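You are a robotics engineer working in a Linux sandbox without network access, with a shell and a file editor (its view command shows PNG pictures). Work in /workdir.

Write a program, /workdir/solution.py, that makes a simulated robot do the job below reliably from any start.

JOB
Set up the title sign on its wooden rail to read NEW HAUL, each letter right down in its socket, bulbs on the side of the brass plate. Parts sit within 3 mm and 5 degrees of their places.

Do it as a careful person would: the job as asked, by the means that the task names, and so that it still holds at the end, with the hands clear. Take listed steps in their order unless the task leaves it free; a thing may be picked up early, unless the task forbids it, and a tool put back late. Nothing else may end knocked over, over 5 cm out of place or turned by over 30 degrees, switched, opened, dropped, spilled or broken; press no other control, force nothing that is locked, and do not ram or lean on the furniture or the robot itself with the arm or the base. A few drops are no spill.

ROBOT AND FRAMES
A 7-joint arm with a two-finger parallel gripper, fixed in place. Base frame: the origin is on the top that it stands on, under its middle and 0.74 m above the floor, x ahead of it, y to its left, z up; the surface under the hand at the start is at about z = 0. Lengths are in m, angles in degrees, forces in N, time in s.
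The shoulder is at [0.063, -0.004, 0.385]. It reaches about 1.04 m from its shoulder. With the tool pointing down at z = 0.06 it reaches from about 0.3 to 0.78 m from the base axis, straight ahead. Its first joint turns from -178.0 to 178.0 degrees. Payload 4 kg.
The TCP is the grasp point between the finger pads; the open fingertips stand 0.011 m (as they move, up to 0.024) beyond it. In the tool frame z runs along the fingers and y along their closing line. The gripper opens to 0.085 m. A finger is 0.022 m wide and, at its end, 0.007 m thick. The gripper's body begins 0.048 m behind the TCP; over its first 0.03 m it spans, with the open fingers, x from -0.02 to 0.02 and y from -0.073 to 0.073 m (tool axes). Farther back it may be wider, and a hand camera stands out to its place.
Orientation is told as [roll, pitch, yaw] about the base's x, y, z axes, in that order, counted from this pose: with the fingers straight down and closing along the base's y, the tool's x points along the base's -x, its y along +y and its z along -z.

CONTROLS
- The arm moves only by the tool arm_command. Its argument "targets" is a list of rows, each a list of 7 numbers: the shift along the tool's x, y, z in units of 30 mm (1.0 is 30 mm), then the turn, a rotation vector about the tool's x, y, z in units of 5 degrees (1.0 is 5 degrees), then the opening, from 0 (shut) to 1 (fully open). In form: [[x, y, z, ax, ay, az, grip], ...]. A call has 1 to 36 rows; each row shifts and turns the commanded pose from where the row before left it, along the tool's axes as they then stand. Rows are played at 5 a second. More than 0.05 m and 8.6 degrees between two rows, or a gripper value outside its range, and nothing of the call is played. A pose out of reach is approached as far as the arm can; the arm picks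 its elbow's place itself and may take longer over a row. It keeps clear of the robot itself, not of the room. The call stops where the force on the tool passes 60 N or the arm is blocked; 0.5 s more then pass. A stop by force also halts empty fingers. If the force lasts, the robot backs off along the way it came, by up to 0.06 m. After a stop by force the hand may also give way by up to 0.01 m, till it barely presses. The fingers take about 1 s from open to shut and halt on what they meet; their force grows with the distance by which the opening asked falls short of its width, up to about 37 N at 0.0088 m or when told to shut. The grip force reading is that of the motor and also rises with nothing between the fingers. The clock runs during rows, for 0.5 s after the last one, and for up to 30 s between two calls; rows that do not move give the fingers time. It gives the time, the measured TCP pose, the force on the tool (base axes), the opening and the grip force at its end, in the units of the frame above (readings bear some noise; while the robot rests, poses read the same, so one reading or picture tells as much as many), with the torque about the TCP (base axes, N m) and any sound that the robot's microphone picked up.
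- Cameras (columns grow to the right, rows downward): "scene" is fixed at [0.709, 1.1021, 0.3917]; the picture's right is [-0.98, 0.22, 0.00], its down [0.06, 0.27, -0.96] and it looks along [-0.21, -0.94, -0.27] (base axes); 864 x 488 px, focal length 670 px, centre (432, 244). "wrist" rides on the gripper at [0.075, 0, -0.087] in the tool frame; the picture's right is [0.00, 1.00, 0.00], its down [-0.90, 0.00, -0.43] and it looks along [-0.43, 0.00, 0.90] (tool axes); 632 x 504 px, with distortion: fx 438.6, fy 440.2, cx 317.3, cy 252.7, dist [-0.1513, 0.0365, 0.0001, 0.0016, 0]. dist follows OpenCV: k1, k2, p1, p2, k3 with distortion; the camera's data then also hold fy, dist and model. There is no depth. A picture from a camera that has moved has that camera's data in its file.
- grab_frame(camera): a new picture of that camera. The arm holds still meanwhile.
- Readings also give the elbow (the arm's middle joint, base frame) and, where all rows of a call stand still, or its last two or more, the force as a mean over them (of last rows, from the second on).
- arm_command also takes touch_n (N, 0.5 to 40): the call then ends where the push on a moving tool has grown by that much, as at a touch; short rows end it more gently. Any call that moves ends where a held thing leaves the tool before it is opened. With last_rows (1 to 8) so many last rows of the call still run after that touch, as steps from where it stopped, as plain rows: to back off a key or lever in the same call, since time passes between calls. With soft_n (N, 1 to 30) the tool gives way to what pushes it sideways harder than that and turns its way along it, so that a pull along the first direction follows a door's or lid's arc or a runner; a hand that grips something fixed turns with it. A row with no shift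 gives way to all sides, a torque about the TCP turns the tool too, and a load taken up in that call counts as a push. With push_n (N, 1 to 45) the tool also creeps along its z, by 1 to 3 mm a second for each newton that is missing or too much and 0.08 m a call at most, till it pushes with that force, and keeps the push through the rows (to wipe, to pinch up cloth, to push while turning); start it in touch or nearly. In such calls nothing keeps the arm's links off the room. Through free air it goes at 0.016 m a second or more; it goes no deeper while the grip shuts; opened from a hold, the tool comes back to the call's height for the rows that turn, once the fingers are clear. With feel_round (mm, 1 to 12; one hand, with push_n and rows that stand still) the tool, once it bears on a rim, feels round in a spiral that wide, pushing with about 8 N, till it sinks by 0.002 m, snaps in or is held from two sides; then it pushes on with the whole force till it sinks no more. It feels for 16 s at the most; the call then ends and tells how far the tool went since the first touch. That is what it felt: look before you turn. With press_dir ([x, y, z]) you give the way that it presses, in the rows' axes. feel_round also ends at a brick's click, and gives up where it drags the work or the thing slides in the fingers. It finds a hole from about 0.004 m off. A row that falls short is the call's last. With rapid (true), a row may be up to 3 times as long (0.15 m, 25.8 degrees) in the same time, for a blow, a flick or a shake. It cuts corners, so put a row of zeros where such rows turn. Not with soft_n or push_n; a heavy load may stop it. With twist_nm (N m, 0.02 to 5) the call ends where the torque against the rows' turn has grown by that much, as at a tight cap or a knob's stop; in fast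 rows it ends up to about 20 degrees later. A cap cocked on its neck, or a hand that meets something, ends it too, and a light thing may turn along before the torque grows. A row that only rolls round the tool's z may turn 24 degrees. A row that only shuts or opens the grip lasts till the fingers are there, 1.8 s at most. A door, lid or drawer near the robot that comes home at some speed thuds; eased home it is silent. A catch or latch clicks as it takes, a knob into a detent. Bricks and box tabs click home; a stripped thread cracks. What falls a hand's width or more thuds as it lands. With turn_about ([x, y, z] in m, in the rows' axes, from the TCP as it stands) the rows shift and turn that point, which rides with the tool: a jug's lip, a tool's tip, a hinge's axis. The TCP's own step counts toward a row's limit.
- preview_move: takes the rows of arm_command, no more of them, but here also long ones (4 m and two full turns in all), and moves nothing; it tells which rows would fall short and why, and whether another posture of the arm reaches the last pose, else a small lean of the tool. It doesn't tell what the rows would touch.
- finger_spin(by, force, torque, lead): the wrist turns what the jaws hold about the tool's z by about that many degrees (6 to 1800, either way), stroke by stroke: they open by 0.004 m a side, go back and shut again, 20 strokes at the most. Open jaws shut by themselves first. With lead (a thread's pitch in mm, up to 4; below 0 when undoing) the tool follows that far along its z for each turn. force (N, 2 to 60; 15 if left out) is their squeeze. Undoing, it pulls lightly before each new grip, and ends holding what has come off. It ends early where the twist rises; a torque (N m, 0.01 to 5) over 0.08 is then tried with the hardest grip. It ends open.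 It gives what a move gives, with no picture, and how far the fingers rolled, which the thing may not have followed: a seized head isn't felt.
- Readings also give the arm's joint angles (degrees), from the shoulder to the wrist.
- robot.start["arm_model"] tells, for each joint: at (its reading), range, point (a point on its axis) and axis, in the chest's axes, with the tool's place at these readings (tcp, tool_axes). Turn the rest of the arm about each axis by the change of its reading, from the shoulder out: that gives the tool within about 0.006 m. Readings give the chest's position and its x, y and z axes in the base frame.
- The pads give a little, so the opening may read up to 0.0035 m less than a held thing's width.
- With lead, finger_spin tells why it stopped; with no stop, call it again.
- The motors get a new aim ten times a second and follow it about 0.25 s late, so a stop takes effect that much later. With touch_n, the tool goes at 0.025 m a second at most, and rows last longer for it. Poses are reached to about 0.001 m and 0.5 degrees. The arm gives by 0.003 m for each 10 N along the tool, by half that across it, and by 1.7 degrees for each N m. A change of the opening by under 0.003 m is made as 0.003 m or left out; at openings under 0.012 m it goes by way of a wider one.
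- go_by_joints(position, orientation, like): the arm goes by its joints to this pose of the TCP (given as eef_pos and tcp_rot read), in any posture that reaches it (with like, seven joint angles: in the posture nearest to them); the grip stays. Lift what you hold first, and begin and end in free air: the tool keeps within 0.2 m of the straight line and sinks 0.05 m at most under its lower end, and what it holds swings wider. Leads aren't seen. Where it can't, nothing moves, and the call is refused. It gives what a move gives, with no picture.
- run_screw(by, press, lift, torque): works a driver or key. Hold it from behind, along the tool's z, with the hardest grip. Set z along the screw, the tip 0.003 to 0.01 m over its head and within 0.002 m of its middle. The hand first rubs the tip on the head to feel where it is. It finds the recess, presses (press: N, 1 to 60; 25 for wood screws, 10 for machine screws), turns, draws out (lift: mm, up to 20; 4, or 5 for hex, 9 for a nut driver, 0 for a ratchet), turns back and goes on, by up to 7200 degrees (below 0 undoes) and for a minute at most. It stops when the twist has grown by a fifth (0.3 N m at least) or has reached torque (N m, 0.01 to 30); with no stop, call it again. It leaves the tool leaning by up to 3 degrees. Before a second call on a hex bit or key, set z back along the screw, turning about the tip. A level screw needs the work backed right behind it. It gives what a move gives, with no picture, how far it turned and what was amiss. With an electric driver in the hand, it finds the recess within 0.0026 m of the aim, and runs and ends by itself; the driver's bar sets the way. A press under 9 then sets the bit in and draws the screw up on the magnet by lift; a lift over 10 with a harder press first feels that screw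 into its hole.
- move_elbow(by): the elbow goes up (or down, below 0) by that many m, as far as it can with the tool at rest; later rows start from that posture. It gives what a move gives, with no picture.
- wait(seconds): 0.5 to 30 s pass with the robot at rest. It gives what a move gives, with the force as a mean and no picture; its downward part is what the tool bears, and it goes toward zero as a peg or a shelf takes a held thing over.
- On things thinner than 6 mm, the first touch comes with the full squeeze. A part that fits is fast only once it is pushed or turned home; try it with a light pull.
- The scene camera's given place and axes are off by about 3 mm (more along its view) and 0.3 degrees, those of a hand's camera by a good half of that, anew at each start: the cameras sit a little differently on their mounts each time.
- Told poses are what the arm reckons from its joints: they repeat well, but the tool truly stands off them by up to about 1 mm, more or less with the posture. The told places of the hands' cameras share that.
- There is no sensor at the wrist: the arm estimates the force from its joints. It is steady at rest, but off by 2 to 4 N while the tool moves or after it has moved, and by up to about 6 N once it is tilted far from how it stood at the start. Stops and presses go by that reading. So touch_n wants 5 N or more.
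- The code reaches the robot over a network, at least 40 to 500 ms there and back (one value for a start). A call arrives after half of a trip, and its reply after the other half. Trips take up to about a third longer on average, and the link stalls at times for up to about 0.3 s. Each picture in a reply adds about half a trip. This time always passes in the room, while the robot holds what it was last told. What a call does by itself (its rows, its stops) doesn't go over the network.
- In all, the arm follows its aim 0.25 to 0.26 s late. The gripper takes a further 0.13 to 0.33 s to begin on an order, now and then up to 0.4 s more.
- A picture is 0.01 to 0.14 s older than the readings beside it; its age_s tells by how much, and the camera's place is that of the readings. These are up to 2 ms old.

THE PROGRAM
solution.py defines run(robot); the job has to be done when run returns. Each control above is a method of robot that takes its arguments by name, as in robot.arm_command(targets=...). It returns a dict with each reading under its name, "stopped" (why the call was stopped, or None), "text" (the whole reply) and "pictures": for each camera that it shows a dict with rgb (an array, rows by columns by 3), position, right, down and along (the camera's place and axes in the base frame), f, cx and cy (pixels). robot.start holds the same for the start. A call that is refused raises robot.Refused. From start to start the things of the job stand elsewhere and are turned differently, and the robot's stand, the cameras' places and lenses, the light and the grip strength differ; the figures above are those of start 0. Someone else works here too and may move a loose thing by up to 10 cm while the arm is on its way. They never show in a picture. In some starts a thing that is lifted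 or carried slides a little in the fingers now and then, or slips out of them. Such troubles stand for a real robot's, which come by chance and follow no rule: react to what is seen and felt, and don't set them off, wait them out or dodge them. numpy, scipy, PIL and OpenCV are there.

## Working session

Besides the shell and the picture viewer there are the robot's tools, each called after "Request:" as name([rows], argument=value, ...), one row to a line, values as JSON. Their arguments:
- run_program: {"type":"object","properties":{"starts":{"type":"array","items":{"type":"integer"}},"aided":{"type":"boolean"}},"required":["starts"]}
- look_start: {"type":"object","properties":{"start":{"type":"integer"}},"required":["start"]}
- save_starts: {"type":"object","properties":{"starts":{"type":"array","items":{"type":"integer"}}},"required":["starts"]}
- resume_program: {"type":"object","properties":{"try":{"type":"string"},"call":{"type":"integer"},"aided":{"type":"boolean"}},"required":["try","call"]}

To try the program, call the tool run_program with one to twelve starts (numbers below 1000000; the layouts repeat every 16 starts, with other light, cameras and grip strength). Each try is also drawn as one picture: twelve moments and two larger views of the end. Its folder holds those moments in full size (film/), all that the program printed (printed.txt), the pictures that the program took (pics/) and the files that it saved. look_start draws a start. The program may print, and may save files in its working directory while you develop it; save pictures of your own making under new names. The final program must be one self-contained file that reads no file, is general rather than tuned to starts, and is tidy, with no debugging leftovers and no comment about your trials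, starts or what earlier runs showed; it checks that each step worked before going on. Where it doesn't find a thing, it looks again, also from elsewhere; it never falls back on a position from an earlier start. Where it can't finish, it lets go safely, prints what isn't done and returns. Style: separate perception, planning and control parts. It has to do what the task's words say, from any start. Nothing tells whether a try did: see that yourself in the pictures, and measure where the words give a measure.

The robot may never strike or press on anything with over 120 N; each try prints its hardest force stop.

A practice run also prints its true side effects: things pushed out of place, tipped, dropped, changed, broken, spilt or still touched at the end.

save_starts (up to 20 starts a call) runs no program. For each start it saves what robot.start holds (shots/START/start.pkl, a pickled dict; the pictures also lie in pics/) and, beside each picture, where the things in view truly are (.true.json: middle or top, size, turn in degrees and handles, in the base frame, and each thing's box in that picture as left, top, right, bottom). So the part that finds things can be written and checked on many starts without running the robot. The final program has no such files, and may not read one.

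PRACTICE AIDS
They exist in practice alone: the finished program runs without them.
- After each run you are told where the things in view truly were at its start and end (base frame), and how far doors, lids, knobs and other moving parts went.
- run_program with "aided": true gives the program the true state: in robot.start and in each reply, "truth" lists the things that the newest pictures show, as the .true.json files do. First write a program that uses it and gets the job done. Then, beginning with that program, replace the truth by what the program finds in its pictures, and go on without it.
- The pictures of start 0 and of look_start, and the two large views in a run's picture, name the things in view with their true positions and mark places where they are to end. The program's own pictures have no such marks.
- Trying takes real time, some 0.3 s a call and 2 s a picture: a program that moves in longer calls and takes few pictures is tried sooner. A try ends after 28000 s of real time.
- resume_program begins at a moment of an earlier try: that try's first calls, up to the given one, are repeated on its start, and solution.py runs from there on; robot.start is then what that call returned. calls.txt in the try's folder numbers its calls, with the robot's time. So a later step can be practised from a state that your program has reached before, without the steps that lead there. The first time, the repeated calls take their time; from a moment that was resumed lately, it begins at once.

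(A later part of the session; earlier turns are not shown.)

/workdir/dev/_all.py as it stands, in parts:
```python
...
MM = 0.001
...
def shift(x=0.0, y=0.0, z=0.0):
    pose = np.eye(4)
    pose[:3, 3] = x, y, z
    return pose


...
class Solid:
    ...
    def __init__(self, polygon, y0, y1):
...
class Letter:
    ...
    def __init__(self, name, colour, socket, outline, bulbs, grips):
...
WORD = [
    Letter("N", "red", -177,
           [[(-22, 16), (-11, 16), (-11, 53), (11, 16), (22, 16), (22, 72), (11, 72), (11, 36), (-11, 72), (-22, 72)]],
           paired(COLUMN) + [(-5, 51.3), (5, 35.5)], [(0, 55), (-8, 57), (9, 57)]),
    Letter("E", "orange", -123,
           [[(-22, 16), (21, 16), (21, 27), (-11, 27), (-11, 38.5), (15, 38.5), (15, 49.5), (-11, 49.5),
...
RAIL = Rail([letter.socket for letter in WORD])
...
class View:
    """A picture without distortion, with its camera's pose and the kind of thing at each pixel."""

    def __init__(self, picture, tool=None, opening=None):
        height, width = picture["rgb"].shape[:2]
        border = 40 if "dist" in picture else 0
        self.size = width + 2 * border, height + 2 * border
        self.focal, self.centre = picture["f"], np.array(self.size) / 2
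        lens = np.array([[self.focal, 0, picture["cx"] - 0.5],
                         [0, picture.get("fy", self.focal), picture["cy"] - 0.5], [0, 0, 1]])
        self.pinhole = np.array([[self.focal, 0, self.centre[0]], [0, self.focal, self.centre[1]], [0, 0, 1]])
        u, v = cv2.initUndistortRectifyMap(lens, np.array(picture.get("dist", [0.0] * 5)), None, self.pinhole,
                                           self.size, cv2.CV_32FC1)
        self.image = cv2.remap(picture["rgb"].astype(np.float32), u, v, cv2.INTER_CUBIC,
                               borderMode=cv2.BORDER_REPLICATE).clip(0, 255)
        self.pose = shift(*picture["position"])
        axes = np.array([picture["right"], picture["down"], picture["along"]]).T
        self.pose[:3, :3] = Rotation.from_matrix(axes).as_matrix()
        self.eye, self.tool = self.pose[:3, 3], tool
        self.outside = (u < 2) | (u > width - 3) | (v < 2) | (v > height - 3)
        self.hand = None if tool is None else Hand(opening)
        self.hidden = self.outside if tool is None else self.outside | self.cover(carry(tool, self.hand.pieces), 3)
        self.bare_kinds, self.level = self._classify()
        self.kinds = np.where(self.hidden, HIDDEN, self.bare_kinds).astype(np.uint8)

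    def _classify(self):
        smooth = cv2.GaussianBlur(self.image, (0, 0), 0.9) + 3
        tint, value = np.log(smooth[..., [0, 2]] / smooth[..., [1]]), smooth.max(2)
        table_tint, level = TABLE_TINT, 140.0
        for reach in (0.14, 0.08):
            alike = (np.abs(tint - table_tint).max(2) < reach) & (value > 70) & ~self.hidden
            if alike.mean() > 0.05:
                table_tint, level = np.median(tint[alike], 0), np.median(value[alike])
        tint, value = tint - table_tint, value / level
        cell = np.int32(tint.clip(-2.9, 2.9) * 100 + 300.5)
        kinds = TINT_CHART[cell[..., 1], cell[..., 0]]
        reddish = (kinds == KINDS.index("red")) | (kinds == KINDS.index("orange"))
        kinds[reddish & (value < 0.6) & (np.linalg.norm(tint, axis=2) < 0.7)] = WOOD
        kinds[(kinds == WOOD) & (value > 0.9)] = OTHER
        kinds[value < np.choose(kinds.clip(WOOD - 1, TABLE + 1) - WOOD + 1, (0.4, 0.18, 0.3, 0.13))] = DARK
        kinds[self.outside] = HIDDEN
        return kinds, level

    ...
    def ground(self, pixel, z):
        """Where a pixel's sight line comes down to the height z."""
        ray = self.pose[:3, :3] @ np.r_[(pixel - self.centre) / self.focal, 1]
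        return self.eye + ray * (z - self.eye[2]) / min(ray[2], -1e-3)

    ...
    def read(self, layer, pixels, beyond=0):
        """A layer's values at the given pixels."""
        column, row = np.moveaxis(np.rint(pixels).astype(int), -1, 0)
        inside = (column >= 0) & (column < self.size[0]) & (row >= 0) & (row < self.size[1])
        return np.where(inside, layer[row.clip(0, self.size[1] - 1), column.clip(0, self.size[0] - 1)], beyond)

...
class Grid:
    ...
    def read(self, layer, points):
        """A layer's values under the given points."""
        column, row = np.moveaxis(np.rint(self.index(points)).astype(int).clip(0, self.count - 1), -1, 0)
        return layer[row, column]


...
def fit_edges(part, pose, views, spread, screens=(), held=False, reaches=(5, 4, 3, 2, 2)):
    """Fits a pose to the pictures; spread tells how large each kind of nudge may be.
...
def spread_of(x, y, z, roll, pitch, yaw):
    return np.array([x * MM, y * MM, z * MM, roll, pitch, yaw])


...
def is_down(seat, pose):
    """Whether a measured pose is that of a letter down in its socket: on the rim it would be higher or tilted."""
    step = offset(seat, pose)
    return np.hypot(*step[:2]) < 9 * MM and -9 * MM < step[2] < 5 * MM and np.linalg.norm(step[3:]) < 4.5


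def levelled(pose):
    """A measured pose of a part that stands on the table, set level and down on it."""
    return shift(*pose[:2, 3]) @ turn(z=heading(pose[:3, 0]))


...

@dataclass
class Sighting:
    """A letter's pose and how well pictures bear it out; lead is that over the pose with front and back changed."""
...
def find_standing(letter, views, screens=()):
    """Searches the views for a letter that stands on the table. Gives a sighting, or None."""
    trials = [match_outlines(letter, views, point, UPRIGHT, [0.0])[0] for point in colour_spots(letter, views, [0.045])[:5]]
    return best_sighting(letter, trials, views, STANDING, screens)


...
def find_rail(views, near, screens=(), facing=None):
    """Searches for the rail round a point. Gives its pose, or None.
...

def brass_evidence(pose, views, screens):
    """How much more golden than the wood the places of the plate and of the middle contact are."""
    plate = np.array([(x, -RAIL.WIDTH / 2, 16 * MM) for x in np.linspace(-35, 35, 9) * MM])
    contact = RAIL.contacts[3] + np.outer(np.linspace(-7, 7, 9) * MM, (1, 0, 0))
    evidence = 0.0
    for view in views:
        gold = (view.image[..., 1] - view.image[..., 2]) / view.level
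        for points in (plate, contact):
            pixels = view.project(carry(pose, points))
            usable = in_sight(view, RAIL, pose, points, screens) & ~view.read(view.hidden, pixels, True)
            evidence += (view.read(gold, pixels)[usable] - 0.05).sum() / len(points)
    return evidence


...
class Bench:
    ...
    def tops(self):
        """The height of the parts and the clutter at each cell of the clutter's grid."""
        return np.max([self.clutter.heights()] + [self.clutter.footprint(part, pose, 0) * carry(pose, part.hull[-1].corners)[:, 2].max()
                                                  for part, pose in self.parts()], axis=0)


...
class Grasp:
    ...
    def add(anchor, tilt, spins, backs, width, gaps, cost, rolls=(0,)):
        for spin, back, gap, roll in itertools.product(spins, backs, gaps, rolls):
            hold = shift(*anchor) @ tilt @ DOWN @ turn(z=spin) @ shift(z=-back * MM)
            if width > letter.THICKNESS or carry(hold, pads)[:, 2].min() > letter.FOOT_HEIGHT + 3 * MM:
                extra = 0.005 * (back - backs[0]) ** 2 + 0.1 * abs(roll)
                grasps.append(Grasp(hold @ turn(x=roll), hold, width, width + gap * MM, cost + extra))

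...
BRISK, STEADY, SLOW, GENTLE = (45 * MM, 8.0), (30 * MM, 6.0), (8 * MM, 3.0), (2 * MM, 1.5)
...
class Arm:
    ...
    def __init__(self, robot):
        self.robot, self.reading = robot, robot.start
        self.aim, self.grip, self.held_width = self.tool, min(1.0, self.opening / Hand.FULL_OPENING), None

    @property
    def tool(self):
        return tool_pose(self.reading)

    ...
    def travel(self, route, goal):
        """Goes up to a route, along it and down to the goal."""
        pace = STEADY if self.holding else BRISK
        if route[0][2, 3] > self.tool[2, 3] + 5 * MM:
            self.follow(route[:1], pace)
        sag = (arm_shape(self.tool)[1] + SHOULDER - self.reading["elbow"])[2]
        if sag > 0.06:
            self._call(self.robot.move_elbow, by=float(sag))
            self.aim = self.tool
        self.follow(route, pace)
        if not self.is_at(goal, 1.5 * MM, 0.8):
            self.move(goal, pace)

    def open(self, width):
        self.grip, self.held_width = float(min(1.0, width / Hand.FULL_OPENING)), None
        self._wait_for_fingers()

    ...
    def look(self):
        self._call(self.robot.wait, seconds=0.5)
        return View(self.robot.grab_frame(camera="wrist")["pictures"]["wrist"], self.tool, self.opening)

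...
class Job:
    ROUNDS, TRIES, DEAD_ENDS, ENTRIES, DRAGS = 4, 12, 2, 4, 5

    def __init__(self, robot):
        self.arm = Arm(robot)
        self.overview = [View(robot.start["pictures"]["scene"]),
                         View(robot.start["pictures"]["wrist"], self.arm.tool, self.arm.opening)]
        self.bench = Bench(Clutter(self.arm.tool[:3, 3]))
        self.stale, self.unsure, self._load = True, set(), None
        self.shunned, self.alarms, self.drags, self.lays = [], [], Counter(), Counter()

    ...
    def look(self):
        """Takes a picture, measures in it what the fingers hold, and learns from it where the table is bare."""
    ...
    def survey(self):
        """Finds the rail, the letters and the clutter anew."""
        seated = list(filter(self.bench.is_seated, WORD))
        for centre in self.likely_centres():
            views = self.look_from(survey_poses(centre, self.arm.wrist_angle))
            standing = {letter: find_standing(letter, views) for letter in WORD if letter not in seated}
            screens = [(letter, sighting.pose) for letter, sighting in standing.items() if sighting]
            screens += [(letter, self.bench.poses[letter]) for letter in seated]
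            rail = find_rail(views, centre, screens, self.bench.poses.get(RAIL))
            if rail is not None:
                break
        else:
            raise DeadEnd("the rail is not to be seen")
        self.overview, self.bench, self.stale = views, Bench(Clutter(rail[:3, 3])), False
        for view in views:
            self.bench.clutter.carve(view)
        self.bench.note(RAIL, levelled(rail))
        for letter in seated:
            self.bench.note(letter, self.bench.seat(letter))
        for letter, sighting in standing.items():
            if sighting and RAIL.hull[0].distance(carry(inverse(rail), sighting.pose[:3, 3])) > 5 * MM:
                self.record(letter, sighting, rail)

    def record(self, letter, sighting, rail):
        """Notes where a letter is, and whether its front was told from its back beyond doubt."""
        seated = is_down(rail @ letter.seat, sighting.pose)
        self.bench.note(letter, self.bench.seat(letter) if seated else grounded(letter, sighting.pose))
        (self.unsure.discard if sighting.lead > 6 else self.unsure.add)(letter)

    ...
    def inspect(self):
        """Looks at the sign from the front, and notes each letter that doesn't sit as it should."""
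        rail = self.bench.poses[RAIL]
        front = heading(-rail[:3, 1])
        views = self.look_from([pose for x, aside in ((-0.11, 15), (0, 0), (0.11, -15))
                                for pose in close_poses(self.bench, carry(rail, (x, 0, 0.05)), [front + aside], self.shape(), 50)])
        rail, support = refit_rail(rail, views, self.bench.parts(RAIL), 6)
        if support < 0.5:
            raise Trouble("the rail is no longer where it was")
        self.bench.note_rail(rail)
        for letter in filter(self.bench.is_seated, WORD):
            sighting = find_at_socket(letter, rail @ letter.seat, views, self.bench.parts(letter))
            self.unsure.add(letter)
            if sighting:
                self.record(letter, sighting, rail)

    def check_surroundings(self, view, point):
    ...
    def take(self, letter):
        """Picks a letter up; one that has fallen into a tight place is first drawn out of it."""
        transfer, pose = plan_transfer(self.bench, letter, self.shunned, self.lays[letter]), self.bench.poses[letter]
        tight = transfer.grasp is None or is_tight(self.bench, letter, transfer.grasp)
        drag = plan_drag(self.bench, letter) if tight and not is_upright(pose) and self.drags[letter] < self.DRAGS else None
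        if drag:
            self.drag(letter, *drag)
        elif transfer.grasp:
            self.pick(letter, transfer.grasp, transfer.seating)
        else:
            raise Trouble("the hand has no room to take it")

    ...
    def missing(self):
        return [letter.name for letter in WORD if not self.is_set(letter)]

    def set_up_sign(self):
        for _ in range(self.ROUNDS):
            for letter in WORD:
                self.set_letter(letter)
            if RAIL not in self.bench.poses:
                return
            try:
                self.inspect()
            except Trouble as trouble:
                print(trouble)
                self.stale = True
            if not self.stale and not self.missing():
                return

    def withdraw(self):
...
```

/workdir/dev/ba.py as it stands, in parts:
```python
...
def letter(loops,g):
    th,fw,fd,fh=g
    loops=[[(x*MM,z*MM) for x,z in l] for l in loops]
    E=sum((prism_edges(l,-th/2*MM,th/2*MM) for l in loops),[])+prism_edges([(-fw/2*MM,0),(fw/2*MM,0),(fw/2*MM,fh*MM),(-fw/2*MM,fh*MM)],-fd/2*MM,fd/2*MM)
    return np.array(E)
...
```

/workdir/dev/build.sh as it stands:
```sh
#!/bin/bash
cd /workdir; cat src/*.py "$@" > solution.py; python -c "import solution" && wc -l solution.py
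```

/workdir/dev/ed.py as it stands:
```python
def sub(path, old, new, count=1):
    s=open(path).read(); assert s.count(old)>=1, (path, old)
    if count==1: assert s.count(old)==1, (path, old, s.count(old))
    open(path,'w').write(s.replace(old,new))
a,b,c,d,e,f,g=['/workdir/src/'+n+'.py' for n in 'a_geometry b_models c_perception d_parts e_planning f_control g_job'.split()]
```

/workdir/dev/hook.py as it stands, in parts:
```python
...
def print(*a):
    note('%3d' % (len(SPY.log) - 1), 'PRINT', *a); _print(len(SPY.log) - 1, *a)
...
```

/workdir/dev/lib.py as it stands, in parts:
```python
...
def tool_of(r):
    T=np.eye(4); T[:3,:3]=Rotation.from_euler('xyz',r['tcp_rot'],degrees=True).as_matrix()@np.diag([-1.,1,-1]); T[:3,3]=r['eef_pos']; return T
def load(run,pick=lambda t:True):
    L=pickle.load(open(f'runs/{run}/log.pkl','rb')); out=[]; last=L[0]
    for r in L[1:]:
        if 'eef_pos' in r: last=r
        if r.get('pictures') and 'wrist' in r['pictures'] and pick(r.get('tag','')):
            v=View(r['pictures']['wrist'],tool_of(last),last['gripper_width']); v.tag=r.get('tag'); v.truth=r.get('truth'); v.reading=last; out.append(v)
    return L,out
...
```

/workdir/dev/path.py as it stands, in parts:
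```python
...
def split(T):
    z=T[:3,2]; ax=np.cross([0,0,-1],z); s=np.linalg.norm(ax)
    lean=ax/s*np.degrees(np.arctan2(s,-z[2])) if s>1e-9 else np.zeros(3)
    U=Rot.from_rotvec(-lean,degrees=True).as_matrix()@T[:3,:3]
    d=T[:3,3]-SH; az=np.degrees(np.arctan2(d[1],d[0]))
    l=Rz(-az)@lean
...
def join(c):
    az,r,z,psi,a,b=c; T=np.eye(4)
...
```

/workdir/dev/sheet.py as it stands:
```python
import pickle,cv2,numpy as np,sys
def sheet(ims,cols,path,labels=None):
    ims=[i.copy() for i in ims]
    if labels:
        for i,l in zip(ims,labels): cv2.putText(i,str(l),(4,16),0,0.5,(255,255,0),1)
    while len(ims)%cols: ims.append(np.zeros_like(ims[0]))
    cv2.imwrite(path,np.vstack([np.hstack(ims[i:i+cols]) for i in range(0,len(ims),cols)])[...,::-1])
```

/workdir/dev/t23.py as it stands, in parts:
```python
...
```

View /workdir/v/a.png

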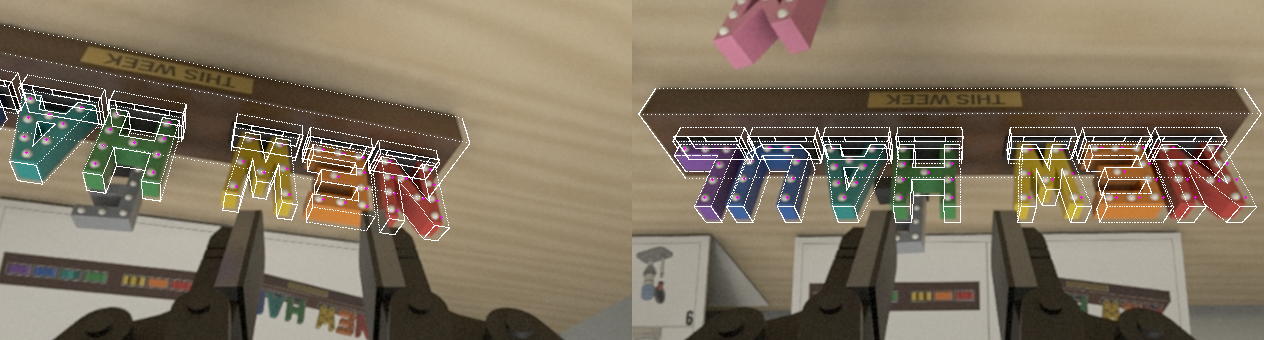

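```bash
cd /workdir && python - <<'E'
import pickle,glob
L=pickle.load(open('runs/021_start63/log.pkl','rb'))
for r in L[1:5]: print(r['text'][:260].replace('\n',' | '))
import collections
c=collections.Counter()
for p in glob.glob('runs/0[12]*_start*/log.pkl'):
    try: L=pickle.load(open(p,'rb'))
    except Exception: continue
    for i,r in enumerate(L[1:],1):
        if r.get('stopped') and 'blocked' in r['stopped']: c[(p[5:16],r['tag'],r['stopped'][16:70])]+=1
for k,v in c.items(): print(v,*k)
E
cd dev && python - <<'E'
from ed import *
sub(c,'''    def __init__(self, picture, tool=None, opening=None):
''','''    def __init__(self, picture, tool=None, opening=None, error=np.zeros(3)):
''')
sub(c,'''        self.eye, self.tool = self.pose[:3, 3], tool
''','''        self.eye, self.tool = self.pose[:3, 3], tool
        self.correct(error)
''')
sub(c,'''    def _classify(self):
''','''    def correct(self, error):
        """Allows for a camera that sees things off their places by an error along its own axes."""
        self.pose = self.pose @ shift(*-error)
        self.eye = self.pose[:3, 3]

    def _classify(self):
''')
sub(c,'''        self.eye, self.tool = self.pose[:3, 3], tool
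''','''        self.tool = tool
''')
sub(d,'''def brass_evidence(''','''def camera_error(rail, views, screens):
    """By how much a camera sees things off their places, along its own axes, given that the rail stands on the table."""
    rates, gaps = [np.eye(3, 5) / 3], [np.zeros(3)]
    for view in views:
        fits = [fit_edges(RAIL, shift(*view.pose[:3, 2] * depth * MM) @ rail, [view], spread_of(9, 9, 9, 0.2, 0.15, 1), screens)
                for depth in (-4, 0, 4)]
        pose, support, _ = max(fits, key=lambda fit: fit[1])
        if support > 0.7:
            rates.append(np.c_[view.pose[:3, :3], np.eye(3, 2)])
            gaps.append(pose[:3, 3] - levelled(rail)[:3, 3])
    return np.linalg.lstsq(np.concatenate(rates), np.concatenate(gaps), rcond=None)[0][:3]


def brass_evidence(''')
E
cd .. && cat > dev/t26.py <<'E'
from lib import *
import re
for run in sys.argv[1:]:
    L=pickle.load(open(f'runs/{run}/log.pkl','rb')); V=[]; last=L[0]
    for r in L[1:]:
        if 'eef_pos' in r: last=r
        if r.get('pictures') and 'wrist' in r['pictures'] and r['tag']=='survey': V.append(View(r['pictures']['wrist'],tool_of(last),last['gripper_width']))
        if len(V)==3: break
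    c=np.mean([v.ground(v.centre,.035) for v in V],0); st={l:find_standing(l,V) for l in WORD}; sc=[(l,s.pose) for l,s in st.items() if s]
    rail=find_rail(V,c,sc); t0=time.time(); e=camera_error(rail,V,sc); dt=time.time()-t0
    T=open(f'runs/{run}/notes.txt').read().splitlines()
    z=[float(re.findall(r'at \[(.*?)\]',l)[0].split()[2]) for l in T if 'track_letter' in l]
    y=[float(re.findall(r'moved \[(.*?)\]',b)[0].split()[1]) for a,b in zip(T,T[1:]) if 'track_letter' in a and 'find_held' in b]
    for v in V: v.correct(e)
    st2={l:find_standing(l,V) for l in WORD}
    print(run,'e',np.round(e*1e3,1),'residual y %.1f z %.1f'%(e[0]*1e3+np.median(y),np.median(z[1::2])+e[2]*900+e[1]*430),'was y %.1f z %.1f'%(np.median(y),np.median(z[1::2])),'found',len(sc),sum(bool(s) for s in st2.values()),'%.1fs'%dt,flush=True)
E
python dev/t23.py > /dev/null; (OMP_NUM_THREADS=1 python dev/t26.py $(cd runs; ls -d 018_start3[6-9] 019_start4[4-9] 020_start5[0-1]) > /tmp/a.txt 2>&1 & sleep 2; OMP_NUM_THREADS=1 python dev/t26.py $(cd runs; ls -d 020_start5[2-5] 021_start*) > /tmp/b.txt 2>&1; wait); cat /tmp/a.txt /tmp/b.txt
```

```text
clock: 2.0 | eef_pos: [-0.0923, 0.4504, 0.3271] | tcp_rot: [-0.1, 0.0, 0.1] | wrist_force: [0.0, 0.0, -0.1] | moment: [0.0, 0.0, 0.0] | gripper_width: 0.0853 | grip_force: 0.0 | joint angles: [93.0, 28.7, -24.1, 86.3, 12.2, 67.6, 60.9] | elbow: [0.0549, 0.2, 0.7551] | joints al
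clock: 3.7 | eef_pos: [-0.0923, 0.4504, 0.3272] | tcp_rot: [-0.1, 0.0, 0.1] | wrist_force: [0.1, 0.2, -0.1] | moment: [0.03, -0.07, -0.07] | gripper_width: 0.0853 | grip_force: 0.1 | joint angles: [93.0, 28.7, -24.1, 86.4, 12.2, 67.6, 61.0] | elbow: [0.0549, 0.2, 0.7551] | join
clock: 5.3 | eef_pos: [-0.0923, 0.4504, 0.3271] | tcp_rot: [-0.1, 0.0, 0.1] | wrist_force: [0.1, 0.2, 0.0] | moment: [0.03, -0.07, -0.07] | gripper_width: 0.0853 | grip_force: 0.0 | joint angles: [93.0, 28.7, -24.1, 86.4, 12.2, 67.6, 61.0] | elbow: [0.0549, 0.2, 0.7551] | joint
clock: 7.1 | eef_pos: [-0.0919, 0.4501, 0.3511] | tcp_rot: [0.0, 0.1, 0.1] | wrist_force: [0.1, 0.2, -0.5] | moment: [0.03, -0.39, -0.02] | gripper_width: 0.0853 | grip_force: 0.1 | joint angles: [91.5, 27.7, -26.5, 83.7, 12.6, 71.5, 60.7] | elbow: [0.061, 0.1929, 0.759] | join
1 016_start27 insert/insert/move : the arm was blocked; the commanded pose is now the m
1 016_start26 search/go 7: the arm was blocked (hand on something outside); th
1 016_start26 search/go 8: the arm was blocked; the commanded pose is now the 
1 020_start52 pick/move : the arm was blocked (hand on something outside); the
3 021_start63 survey/go : the arm was blocked (arm near the robot's body); the
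018_start36 e [-0.1  0.   0.9] residual y -0.8 z -0.7 was y -0.7 z -1.5 found 7 7 0.3s
018_start37 e [ 0.4 -1.9 -2.1] residual y 0.3 z -2.3 was y -0.1 z 0.4 found 7 7 0.3s
018_start38 e [-2.5  0.7  0.5] residual y -0.7 z -0.4 was y 1.8 z -1.1 found 6 6 0.3s
018_start39 e [-2.2 -0.3 -0.6] residual y -0.2 z 12.3 was y 2.0 z 12.9 found 7 7 0.3s
019_start44 e [-1.   1.3  0. ] residual y -0.3 z -0.4 was y 0.6 z -1.0 found 7 7 0.4s
019_start45 e [ 1.3  1.3 -1.3] residual y 0.5 z -0.1 was y -0.8 z 0.6 found 7 7 0.3s
019_start46 e [-1.1 -1.1 -0.2] residual y -0.2 z -0.9 was y 0.9 z -0.3 found 7 7 0.3s
019_start47 e [0.5 0.4 5.3] residual y -0.5 z -0.2 was y -1.0 z -5.2 found 7 7 0.4s
019_start48 e [-0.1 -1.3  2.6] residual y -0.2 z 27.0 was y -0.1 z 25.3 found 7 7 0.3s
019_start49 e [-1.5  0.5  0.5] residual y -0.1 z -0.8 was y 1.4 z -1.5 found 7 7 0.3s
020_start50 e [ 0.4  0.1 -1.5] residual y -0.8 z -0.2 was y -1.2 z 1.1 found 7 7 0.3s
020_start51 e [ 1.1 -0.6 -1.4] residual y 1.6 z -1.3 was y 0.5 z 0.2 found 7 7 0.3s
020_start52 e [ 2.3 -1.  -2.5] residual y 0.9 z -1.7 was y -1.4 z 1.0 found 7 7 0.3s
020_start53 e [2.2 1.5 2.6] residual y 2.1 z 0.7 was y -0.1 z -2.2 found 7 7 0.3s
020_start54 e [-0.6 -0.2  1.8] residual y 0.4 z -0.7 was y 1.0 z -2.2 found 7 7 0.3s
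020_start55 e [ 0.7 -0.1  0.4] residual y -0.4 z -0.6 was y -1.1 z -0.9 found 7 7 0.3s
021_start56 e [-0.2 -0.3  0. ] residual y -0.4 z -1.3 was y -0.2 z -1.2 found 7 7 0.4s
021_start57 e [-0.5 -1.   3.8] residual y -0.2 z -1.2 was y 0.2 z -4.2 found 7 7 0.3s
021_start58 e [-1.3  1.   0.1] residual y -0.7 z -0.5 was y 0.6 z -1.0 found 7 7 0.3s
021_start59 e [-1.2  0.7  2.5] residual y -0.2 z -0.3 was y 1.0 z -2.9 found 7 7 0.4s
021_start60 e [-0.3  0.4 -1.6] residual y -0.3 z -1.1 was y -0.1 z 0.2 found 7 7 0.5s
021_start61 e [-0.3  1.2  1.4] residual y -0.4 z 0.0 was y -0.1 z -1.7 found 7 7 0.4s
021_start62 e [-0.9  0.6 -3.1] residual y 0.0 z -0.7 was y 0.9 z 1.9 found 7 7 0.4s
021_start63 e [-0.9 -1.3  4.9] residual y 0.4 z -1.1 was y 1.3 z -5.0 found 7 7 0.3s
```

```bash
cd /workdir/dev && python - <<'E'
from ed import *
sub(f,"""Hand.FULL_OPENING), None

    @property
    def tool(self):""","""Hand.FULL_OPENING), None
        self.camera_error = np.zeros(3)

    @property
    def tool(self):""")
sub(f,"""["wrist"], self.tool, self.opening)""","""["wrist"], self.tool, self.opening, self.camera_error)""")
sub(g,"""        self.overview, self.bench, self.stale = views,""","""        if RAIL not in self.bench.poses:
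            self.arm.camera_error = camera_error(rail, views, screens)
            for view in views:
                view.correct(self.arm.camera_error)
        self.overview, self.bench, self.stale = views,""")
sub(g,"""        \"\"\"Finds the rail, the letters and the clutter anew.\"\"\"""","""        \"\"\"Finds the rail, the letters and the clutter anew. The first survey also calibrates the hand's camera.\"\"\"""")
sub(g,"""        \"\"\"Looks at the sign from the front, and notes each letter that doesn't sit as it should.\"\"\"""","""        \"\"\"Looks at the sign from the front. A letter that isn't plainly right is marked for a closer look.\"\"\"""")
sub(g,"""            self.unsure.add(letter)
            if sighting:
                self.record(letter, sighting, rail)
""","""            if not (sighting and sighting.lead > PLAIN_LEAD and is_down(rail @ letter.seat, sighting.pose)):
                self.unsure.add(letter)
        self.inspected = True
""")
sub(g,"if sighting.lead > 6 else","if sighting.lead > PLAIN_LEAD else")
sub(d,"""@dataclass
class Sighting:""","""PLAIN_LEAD = 6


@dataclass
class Sighting:""")
sub(g,"""        self.stale, self.unsure, self._load = True, set(), None
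""","""        self.stale, self.inspected, self.unsure, self._load = True, False, set(), None
""")
sub(g,"""        tight = transfer.grasp is None""","""        self.inspected = False
        tight = transfer.grasp is None""")
sub(g,"""            if RAIL not in self.bench.poses:
                return
            try:
                self.inspect()
            except Trouble as trouble:
                print(trouble)
                self.stale = True
            if not self.stale and not self.missing():
                return
""","""            if RAIL not in self.bench.poses or (self.inspected and not self.missing()):
                return
            try:
                self.inspect()
            except Trouble as trouble:
                print(trouble)
                self.stale = True
""")
sub(g,"= 4, 12, 2, 4, 5","= 5, 12, 2, 4, 5")
E
cd ..; python - <<'E'
import pickle
L=pickle.load(open('runs/021_start63/log.pkl','rb'))
print(L[1]['text'][240:].replace('\n',' | ')); print(L[4]['text'][240:].replace('\n',' | '))
print([ (j['range']) for j in L[0]['arm_model']['joints']] if 'joints' in L[0]['arm_model'] else L[0]['arm_model'].keys())
E
cat > solution.py <<'E'
def run(robot):
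    def show(n, r): print(n, r['eef_pos'], r['joint angles'], r['stopped'])
    show('up', robot.arm_command(targets=[[0, -0.00137, -0.7857, 0, 0, 0, 1.0]]))
    show('side', robot.arm_command(targets=[[-0.7, 0, -0.3, 0, 0, 0, 1.0]]))
    show('up', robot.arm_command(targets=[[0, 0, -0.7857, 0, 0, 0, 1.0]]))
E
```

```text
2, 0.7551] | joints allow a turn about the tool's z of: [0.0, -160.0] | chest position: [-0.0002, -0.0001, 0.3847] | chest axes: [[1.0, 0.0, 0.0], [0.0, 1.0, 0.0], [0.0, 0.0, 1.0]] | stops so far: 1 | stopped in row 1: the arm was blocked (arm near the robot's body); the commanded pose is now the measured one
 0.1929, 0.759] | joints allow a turn about the tool's z of: [0.0, -160.0] | chest position: [-0.0002, -0.0001, 0.3847] | chest axes: [[1.0, 0.0, 0.0], [0.0, 1.0, 0.0], [0.0, 0.0, 1.0]] | stops so far: 3
dict_keys(['at', 'range', 'point', 'axis', 'slides', 'tcp', 'tool_axes'])
```

Request:
resume_program(try="021_start63", call=1)

```text
start 63: the program ran to its end; ended at 4 s after 3 calls; force stops 0; side effects: none; picture: runs/022_start63/film.png
truly, at the start (base frame, m): sign rail middle [0.3, 0.493, 0.015], turned -91.0 degrees; red sign letter middle [0.109, 0.324, 0.036], turned 132.0 degrees; orange sign letter middle [0.229, 0.661, 0.036], turned -85.0 degrees; yellow sign letter middle [0.393, 0.529, 0.036], turned 11.0 degrees; green sign letter middle [0.387, 0.37, 0.036], turned 150.0 degrees; teal sign letter middle [0.394, 0.691, 0.036], turned -20.0 degrees; blue sign letter middle [0.136, 0.603, 0.036], turned -81.0 degrees; purple sign letter middle [0.13, 0.486, 0.036], turned 113.0 degrees; pink sign letter middle [0.18, 0.405, 0.036], turned -75.0 degrees
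truly, at the end (base frame, m): sign rail middle [0.3, 0.493, 0.015], turned -91.0 degrees; red sign letter middle [0.109, 0.324, 0.036], turned 132.0 degrees; orange sign letter middle [0.229, 0.661, 0.036], turned -85.0 degrees; yellow sign letter middle [0.393, 0.529, 0.036], turned 11.0 degrees; green sign letter middle [0.387, 0.37, 0.036], turned 150.0 degrees; teal sign letter middle [0.394, 0.691, 0.036], turned -20.0 degrees; blue sign letter middle [0.136, 0.603, 0.036], turned -81.0 degrees; purple sign letter middle [0.13, 0.486, 0.036], turned 113.0 degrees; pink sign letter middle [0.18, 0.405, 0.036], turned -75.0 degrees
up [-0.092, 0.4498, 0.3514] [91.6, 27.6, -26.5, 83.8, 12.5, 71.5, 60.7] None
side [-0.0713, 0.4501, 0.3595] [88.8, 26.5, -26.7, 83.9, 12.0, 72.5, 63.5] None
up [-0.0712, 0.4503, 0.3624] [88.7, 26.4, -26.8, 83.6, 12.1, 72.9, 63.4] stopped in row 1: the arm was blocked (arm near the robot's body); the commanded pose is now the measured one
```

```bash
cd /workdir && python - <<'E'
import pickle,glob,re,numpy as np
rows=[]; tops=[]
for p in sorted(glob.glob('runs/0[12][0189]_start*/log.pkl')):
    try: L=pickle.load(open(p,'rb'))
    except Exception: continue
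    R=[r for r in L if 'eef_pos' in r]
    az=[np.degrees(np.arctan2(r['eef_pos'][1],r['eef_pos'][0]-.06)) for r in R]
    tops.append((p[5:16],round(az[0]),round(max(az[8:])),round(min(az)),round(R[0]['joint angles'][2]),R[0]['eef_pos'][2]))
    for r,a in zip(R,az):
        if a>85 and r.get('tag'): rows.append((p[5:16],round(a),r['eef_pos'][2],[round(j) for j in r['joint angles']],r['tag']))
print(' '.join('%s:%d/%d/%d/j%d/z%.2f'%(t[0][-2:],*t[1:]) for t in tops))
for r in rows[::max(1,len(rows)//14)]: print(*r)
E
```

```text
2/:-15/34/-34/j42/z0.29 0/:46/51/5/j-8/z0.32 1/:-20/40/-20/j42/z0.30 2/:-15/34/-34/j42/z0.29 36:-29/52/-29/j31/z0.36 37:-13/42/-13/j45/z0.29 38:36/46/-4/j-18/z0.35 39:60/64/-7/j-8/z0.31 40:61/54/-21/j-10/z0.26 41:11/64/-29/j-55/z0.29 42:-25/61/-25/j36/z0.36 43:-5/47/-18/j44/z0.33 44:1/53/-2/j-70/z0.32 45:43/48/-3/j-9/z0.26 46:52/43/-10/j-6/z0.32 47:106/84/47/j-10/z0.25 48:-13/61/-13/j52/z0.33 49:-25/40/-25/j35/z0.35 41:11/58/-7/j-55/z0.29 48:-13/58/-13/j52/z0.33 50:-3/37/-32/j-72/z0.33 51:-15/39/-32/j45/z0.29 52:38/54/-8/j-12/z0.25 53:17/42/-4/j-48/z0.34 54:40/40/-4/j-11/z0.27 55:77/45/0/j-4/z0.33 56:40/57/-10/j-12/z0.30 57:14/42/-9/j-48/z0.35 58:-5/44/-5/j-89/z0.35 59:6/54/-18/j-64/z0.33 60:-23/41/-23/j40/z0.34 61:47/57/-3/j-8/z0.33 62:18/45/-22/j-40/z0.26 63:109/106/47/j-24/z0.33
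019_start47 106 0.3513 [90, 27, -25, 84, 12, 71, 64] survey/go
021_start63 90 0.1415 [103, 46, 15, 92, -7, 38, -54] insert/go/open
021_start63 87 0.1009 [92, 49, 6, 97, -8, 22, -3] pick
021_start63 99 0.0897 [130, 53, 34, 102, -25, 28, -56] park/go
021_start63 96 0.2102 [101, 59, 14, 47, -11, 84, 6] search/go
021_start63 91 0.0688 [64, 78, -33, 53, 4, 79, 129] pick
021_start63 91 0.091 [105, 80, 11, 48, 7, 105, 21] park/go
021_start63 89 0.1572 [123, 44, 51, 114, -48, 47, -104] pick/open
021_start63 89 0.0974 [118, 50, 44, 114, -56, 40, -98] pick
021_start63 90 0.1461 [112, 41, 33, 109, -32, 43, 26] pick/go
021_start63 90 0.0547 [129, 70, 65, 109, -72, 63, -121] pick
021_start63 92 0.0993 [109, 71, 0, 55, 38, 73, -126] park/go
021_start63 92 0.0869 [106, 69, -2, 59, 37, 68, -126] park/move
021_start63 96 0.2245 [74, 53, -54, 80, 54, 70, 77] search
021_start63 88 0.1567 [80, 56, -17, 66, 17, 60, 82] pick
```

```bash
cd /workdir/dev && python - <<'E'
from ed import *
sub(f,'''        """Goes up to a route, along it and down to the goal."""
        pace = STEADY if self.holding else BRISK
        if route[0][2, 3] > self.tool[2, 3] + 5 * MM:
''','''        """Goes along a route and down to the goal. A hand that is low first goes straight up to the route."""
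        pace = STEADY if self.holding else BRISK
        if self.tool[2, 3] > 0.24:
            route = route[1:]
        elif route[0][2, 3] > self.tool[2, 3] + 5 * MM:
''')
E
cd ..; dev/build.sh dev/hook.py; cp -r src dev/src_calibrated
```

```text
2017 solution.py
```

Request:
run_program(starts=[63,79,95,64,65])

```text
start 63: the program ran to its end; ended at 878 s after 424 calls; force stops 0; side effects: none; picture: runs/023_start63/film.png
truly, at the start (base frame, m): sign rail middle [0.3, 0.493, 0.015], turned -91.0 degrees; red sign letter middle [0.109, 0.324, 0.036], turned 132.0 degrees; orange sign letter middle [0.229, 0.661, 0.036], turned -85.0 degrees; yellow sign letter middle [0.393, 0.529, 0.036], turned 11.0 degrees; green sign letter middle [0.387, 0.37, 0.036], turned 150.0 degrees; teal sign letter middle [0.394, 0.691, 0.036], turned -20.0 degrees; blue sign letter middle [0.136, 0.603, 0.036], turned -81.0 degrees; purple sign letter middle [0.13, 0.486, 0.036], turned 113.0 degrees; pink sign letter middle [0.18, 0.405, 0.036], turned -75.0 degrees
truly, at the end (base frame, m): sign rail middle [0.3, 0.492, 0.015], turned -91.0 degrees; red sign letter middle [0.303, 0.67, 0.054], turned -91.0 degrees; orange sign letter middle [0.302, 0.616, 0.054], turned -91.0 degrees; yellow sign letter middle [0.301, 0.561, 0.054], turned -91.0 degrees; green sign letter middle [0.3, 0.478, 0.054], turned -91.0 degrees; teal sign letter middle [0.299, 0.423, 0.054], turned -91.0 degrees; blue sign letter middle [0.298, 0.369, 0.054], turned -90.0 degrees; purple sign letter middle [0.297, 0.316, 0.054], turned -92.0 degrees; pink sign letter middle [0.18, 0.405, 0.036], turned -75.0 degrees; grey sign letter middle [0.38, 0.45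, 0.036], turned -85.0 degrees; shock mount middle [0.22, 0.22, 0.022], turned -90.0 degrees; microphone stem middle [0.19, 0.135, 0.023], turned -90.0 degrees; microphone body middle [0.33, 0.155, 0.046], turned -90.0 degrees; microphone capsule middle [0.17, 0.055, 0.009], turned -90.0 degrees; sign leaflet middle [0.564, 0.533, 0.133], turned -90.0 degrees
truly, parts that move: light switch rocker turns from -7 (shut) to 7 (open) degrees: 7 at the start, 7 to 7 on the way, 7 at the end
84 W: it slipped out of the fingers
121 W: it slipped out of the fingers
151 W: the jaws shut to 0 mm, not to 48 mm
424 The sign reads NEW HAUL.
calls 425 clock 877.6 cpu 190

start 79: the program ran to its end; ended at 457 s after 229 calls; force stops 0; side effects: none; picture: runs/023_start79/film.png
truly, at the start (base frame, m): sign rail middle [0.3, 0.493, 0.015], turned -91.0 degrees; red sign letter middle [0.109, 0.324, 0.036], turned 132.0 degrees; orange sign letter middle [0.229, 0.661, 0.036], turned -85.0 degrees; yellow sign letter middle [0.393, 0.529, 0.036], turned 11.0 degrees; green sign letter middle [0.387, 0.37, 0.036], turned 150.0 degrees; teal sign letter middle [0.394, 0.691, 0.036], turned -20.0 degrees; blue sign letter middle [0.136, 0.603, 0.036], turned -81.0 degrees; purple sign letter middle [0.13, 0.486, 0.036], turned 113.0 degrees; pink sign letter middle [0.18, 0.405, 0.036], turned -75.0 degrees; grey sign letter middle [0.38, 0.45, 0.036], turned -85.0 degrees; shock mount middle [0.22, 0.22, 0.022], turned -90.0 degrees; microphone stem middle [0.19, 0.135, 0.023], turned -90.0 degrees; microphone body middle [0.33, 0.155, 0.046], turned -90.0 degrees
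truly, at the end (base frame, m): sign rail middle [0.3, 0.492, 0.015], turned -91.0 degrees; red sign letter middle [0.304, 0.669, 0.054], turned -91.0 degrees; orange sign letter middle [0.303, 0.615, 0.054], turned -91.0 degrees; yellow sign letter middle [0.302, 0.561, 0.054], turned -91.0 degrees; green sign letter middle [0.3, 0.477, 0.054], turned -91.0 degrees; teal sign letter middle [0.299, 0.423, 0.054], turned -91.0 degrees; blue sign letter middle [0.298, 0.369, 0.054], turned -91.0 degrees; purple sign letter middle [0.297, 0.315, 0.054], turned -91.0 degrees; pink sign letter middle [0.18, 0.405, 0.036], turned -75.0 degrees; grey sign letter middle [0.38, 0.45, 0.036], turned -85.0 degrees; shock mount middle [0.22, 0.22, 0.022], turned -90.0 degrees; microphone stem middle [0.19, 0.135, 0.023], turned -90.0 degrees; microphone body middle [0.33, 0.155, 0.046], turned -90.0 degrees; sign leaflet middle [0.564, 0.533, 0.133], turned -90.0 degrees
truly, parts that move: light switch rocker turns from -7 (shut) to 7 (open) degrees: 7 at the start, 7 to 7 on the way, 7 at the end
229 The sign reads NEW HAUL.
calls 230 clock 457.4 cpu 71

start 95: the program ran to its end; ended at 624 s after 283 calls; force stops 0; side effects: none; picture: runs/023_start95/film.png
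truly, at the start (base frame, m): sign rail middle [0.3, 0.493, 0.015], turned -91.0 degrees; red sign letter middle [0.109, 0.324, 0.036], turned 132.0 degrees; orange sign letter middle [0.229, 0.661, 0.036], turned -85.0 degrees; yellow sign letter middle [0.393, 0.529, 0.036], turned 11.0 degrees; green sign letter middle [0.387, 0.37, 0.036], turned 150.0 degrees; teal sign letter middle [0.394, 0.691, 0.036], turned -20.0 degrees; blue sign letter middle [0.136, 0.603, 0.036], turned -81.0 degrees; purple sign letter middle [0.13, 0.486, 0.036], turned 113.0 degrees; pink sign letter middle [0.18, 0.405, 0.036], turned -75.0 degrees; shock mount middle [0.22, 0.22, 0.022], turned -90.0 degrees
truly, at the end (base frame, m): sign rail middle [0.299, 0.492, 0.015], turned -91.0 degrees; red sign letter middle [0.302, 0.669, 0.054], turned -91.0 degrees; orange sign letter middle [0.301, 0.615, 0.054], turned -91.0 degrees; yellow sign letter middle [0.301, 0.561, 0.054], turned -91.0 degrees; green sign letter middle [0.299, 0.477, 0.054], turned -91.0 degrees; teal sign letter middle [0.298, 0.423, 0.054], turned -91.0 degrees; blue sign letter middle [0.297, 0.369, 0.054], turned -91.0 degrees; purple sign letter middle [0.296, 0.315, 0.054], turned -92.0 degrees; pink sign letter middle [0.18, 0.405, 0.036], turned -75.0 degrees; grey sign letter middle [0.38, 0.45, 0.036], turned -85.0 degrees; shock mount middle [0.22, 0.22, 0.022], turned -90.0 degrees; microphone stem middle [0.19, 0.135, 0.023], turned -90.0 degrees; microphone body middle [0.33, 0.155, 0.046], turned -90.0 degrees; microphone capsule middle [0.17, 0.055, 0.009], turned -90.0 degrees; sign leaflet middle [0.564, 0.533, 0.133], turned -90.0 degrees
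truly, parts that move: light switch rocker turns from -7 (shut) to 7 (open) degrees: 7 at the start, 7 to 7 on the way, 7 at the end
1 N: stopped in row 1: the arm was blocked (arm near the robot's body); the commanded pose is now the measured one
2 N: stopped in row 1: the arm was blocked (arm near the robot's body); the commanded pose is now the measured one
3 N: stopped in row 1: the arm was blocked (arm near the robot's body); the commanded pose is now the measured one
4 N: stopped in row 1: the arm was blocked (arm near the robot's body); the commanded pose is now the measured one
5 N: stopped in row 1: the arm was blocked (arm near the robot's body); the commanded pose is now the measured one
6 N: stopped in row 1: the arm was blocked (arm near the robot's body); the commanded pose is now the measured one
7 N: stopped in row 1: the arm was blocked (arm near the robot's body); the commanded pose is now the measured one
8 N: stopped in row 1: the arm was blocked (arm near the robot's body); the commanded pose is now the measured one
9 N: stopped in row 1: the arm was blocked (arm near the robot's body); the commanded pose is now the measured one
10 N: stopped in row 1: the arm was blocked (arm near the robot's body); the commanded pose is now the measured one
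11 N: stopped in row 1: the arm was blocked (arm near the robot's body); the commanded pose is now the measured one
12 N: stopped in row 1: the arm was blocked (arm near the robot's body); the commanded pose is now the measured one
13 E: stopped in row 1: the arm was blocked (arm near the robot's body); the commanded pose is now the measured one
14 E: stopped in row 1: the arm was blocked (arm near the robot's body); the commanded pose is now the measured one
15 E: stopped in row 1: the arm was blocked (arm near the robot's body); the commanded pose is now the measured one
16 E: stopped in row 1: the arm was blocked (arm near the robot's body); the commanded pose is now the measured one
17 E: stopped in row 1: the arm was blocked (arm near the robot's body); the commanded pose is now the measured one
18 E: stopped in row 1: the arm was blocked (arm near the robot's body); the commanded pose is now the measured one
19 E: stopped in row 1: the arm was blocked (arm near the robot's body); the commanded pose is now the measured one
20 E: stopped in row 1: the arm was blocked (arm near the robot's body); the commanded pose is now the measured one
21 E: stopped in row 1: the arm was blocked (arm near the robot's body); the commanded pose is now the measured one
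283 The sign reads NEW HAUL.
calls 284 clock 624.2 cpu 122

start 64: the program ran to its end; ended at 1119 s after 491 calls; force stops 0; side effects: none; picture: runs/023_start64/film.png
truly, at the start (base frame, m): sign rail middle [0.644, 0.265, 0.015], turned -138.0 degrees; red sign letter middle [0.364, 0.189, 0.036], turned 31.0 degrees; orange sign letter middle [0.563, 0.314, 0.036], turned -138.0 degrees; yellow sign letter middle [0.712, 0.215, 0.036], turned -107.0 degrees; green sign letter middle [0.557, 0.036, 0.036], turned -41.0 degrees; teal sign letter middle [0.777, 0.273, 0.036], turned 34.0 degrees; blue sign letter middle [0.541, 0.424, 0.036], turned -29.0 degrees; purple sign letter middle [0.506, 0.351, 0.036], turned 114.0 degrees; microphone body middle [0.414, -0.053, 0.046], turned -135.0 degrees; grey sign letter middle [0.658, 0.12, 0.036], turned -130.0 degrees; shock mount middle [0.382, 0.071, 0.022], turned -135.0 degrees; pink sign letter middle [0.484, 0.23, 0.036], turned -120.0 degrees; light switch rocker middle [0.626, -0.343, 0.403], turned to 7.0 degrees (shut -7.0, open 7.0); sign leaflet middle [0.838, 0.073, 0.133], turned -130.0 degrees; microphone stem middle [0.301, 0.032, 0.023], turned -135.0 degrees; microphone leaflet middle [0.48, -0.31, 0.133], turned -135.0 degrees
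truly, at the end (base frame, m): sign rail middle [0.645, 0.264, 0.015], turned -137.0 degrees; red sign letter middle [0.774, 0.385, 0.054], turned -137.0 degrees; orange sign letter middle [0.735, 0.348, 0.054], turned -136.0 degrees; yellow sign letter middle [0.696, 0.311, 0.054], turned -137.0 degrees; green sign letter middle [0.635, 0.254, 0.054], turned -137.0 degrees; teal sign letter middle [0.595, 0.217, 0.054], turned -137.0 degrees; blue sign letter middle [0.555, 0.18, 0.054], turned -137.0 degrees; purple sign letter middle [0.515, 0.143, 0.054], turned -137.0 degrees; pink sign letter middle [0.484, 0.23, 0.036], turned -120.0 degrees; grey sign letter middle [0.658, 0.12, 0.036], turned -130.0 degrees; shock mount middle [0.382, 0.071, 0.022], turned -135.0 degrees; microphone stem middle [0.301, 0.032, 0.023], turned -135.0 degrees; microphone body middle [0.414, -0.053, 0.046], turned -135.0 degrees; sign leaflet middle [0.838, 0.073, 0.133], turned -130.0 degrees
truly, parts that move: light switch rocker turns from -7 (shut) to 7 (open) degrees: 7 at the start, 7 to 7 on the way, 7 at the end
136 H: it slipped out of the fingers
137 H: the arm fell short of a pose
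170 H: it slipped out of the fingers
370 L: it slipped out of the fingers
430 L: it slipped out of the fingers
491 The sign reads NEW HAUL.
calls 492 clock 1118.8 cpu 208

start 65: the program ran to its end; ended at 461 s after 232 calls; force stops 0; side effects: none; picture: runs/023_start65/film.png
truly, at the start (base frame, m): sign rail middle [0.555, 0.151, 0.015], turned -135.0 degrees; red sign letter middle [0.313, 0.197, 0.036], turned 31.0 degrees; orange sign letter middle [0.395, 0.283, 0.036], turned 8.0 degrees; yellow sign letter middle [0.661, 0.096, 0.036], turned 107.0 degrees; green sign letter middle [0.518, -0.004, 0.036], turned -168.0 degrees; teal sign letter middle [0.779, 0.318, 0.036], turned 97.0 degrees; blue sign letter middle [0.655, 0.409, 0.036], turned 20.0 degrees; purple sign letter middle [0.534, 0.288, 0.036], turned -176.0 degrees; grey sign letter middle [0.587, 0.049, 0.036], turned -130.0 degrees; sign leaflet middle [0.796, 0.006, 0.133], turned -134.0 degrees; microphone body middle [0.343, -0.124, 0.046], turned -135.0 degrees; microphone leaflet middle [0.409, -0.381, 0.133], turned -135.0 degrees; shock mount middle [0.311, 0.0, 0.022], turned -135.0 degrees; pink sign letter middle [0.414, 0.159, 0.036], turned -120.0 degrees; microphone base middle [0.222, -0.193, 0.016], turned -135.0 degrees; microphone stem middle [0.23, -0.039, 0.023], turned -135.0 degrees
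truly, at the end (base frame, m): sign rail middle [0.555, 0.151, 0.015], turned -135.0 degrees; red sign letter middle [0.68, 0.275, 0.054], turned -135.0 degrees; orange sign letter middle [0.642, 0.237, 0.054], turned -135.0 degrees; yellow sign letter middle [0.604, 0.199, 0.054], turned -135.0 degrees; green sign letter middle [0.545, 0.14, 0.054], turned -135.0 degrees; teal sign letter middle [0.506, 0.102, 0.054], turned -135.0 degrees; blue sign letter middle [0.468, 0.064, 0.054], turned -135.0 degrees; purple sign letter middle [0.43, 0.026, 0.054], turned -135.0 degrees; pink sign letter middle [0.414, 0.159, 0.036], turned -120.0 degrees; shock mount middle [0.311, 0.0, 0.022], turned -135.0 degrees; grey sign letter middle [0.587, 0.049, 0.036], turned -130.0 degrees; microphone stem middle [0.23, -0.039, 0.023], turned -135.0 degrees; microphone body middle [0.343, -0.124, 0.046], turned -135.0 degrees
232 The sign reads NEW HAUL.
calls 233 clock 461.1 cpu 63
```

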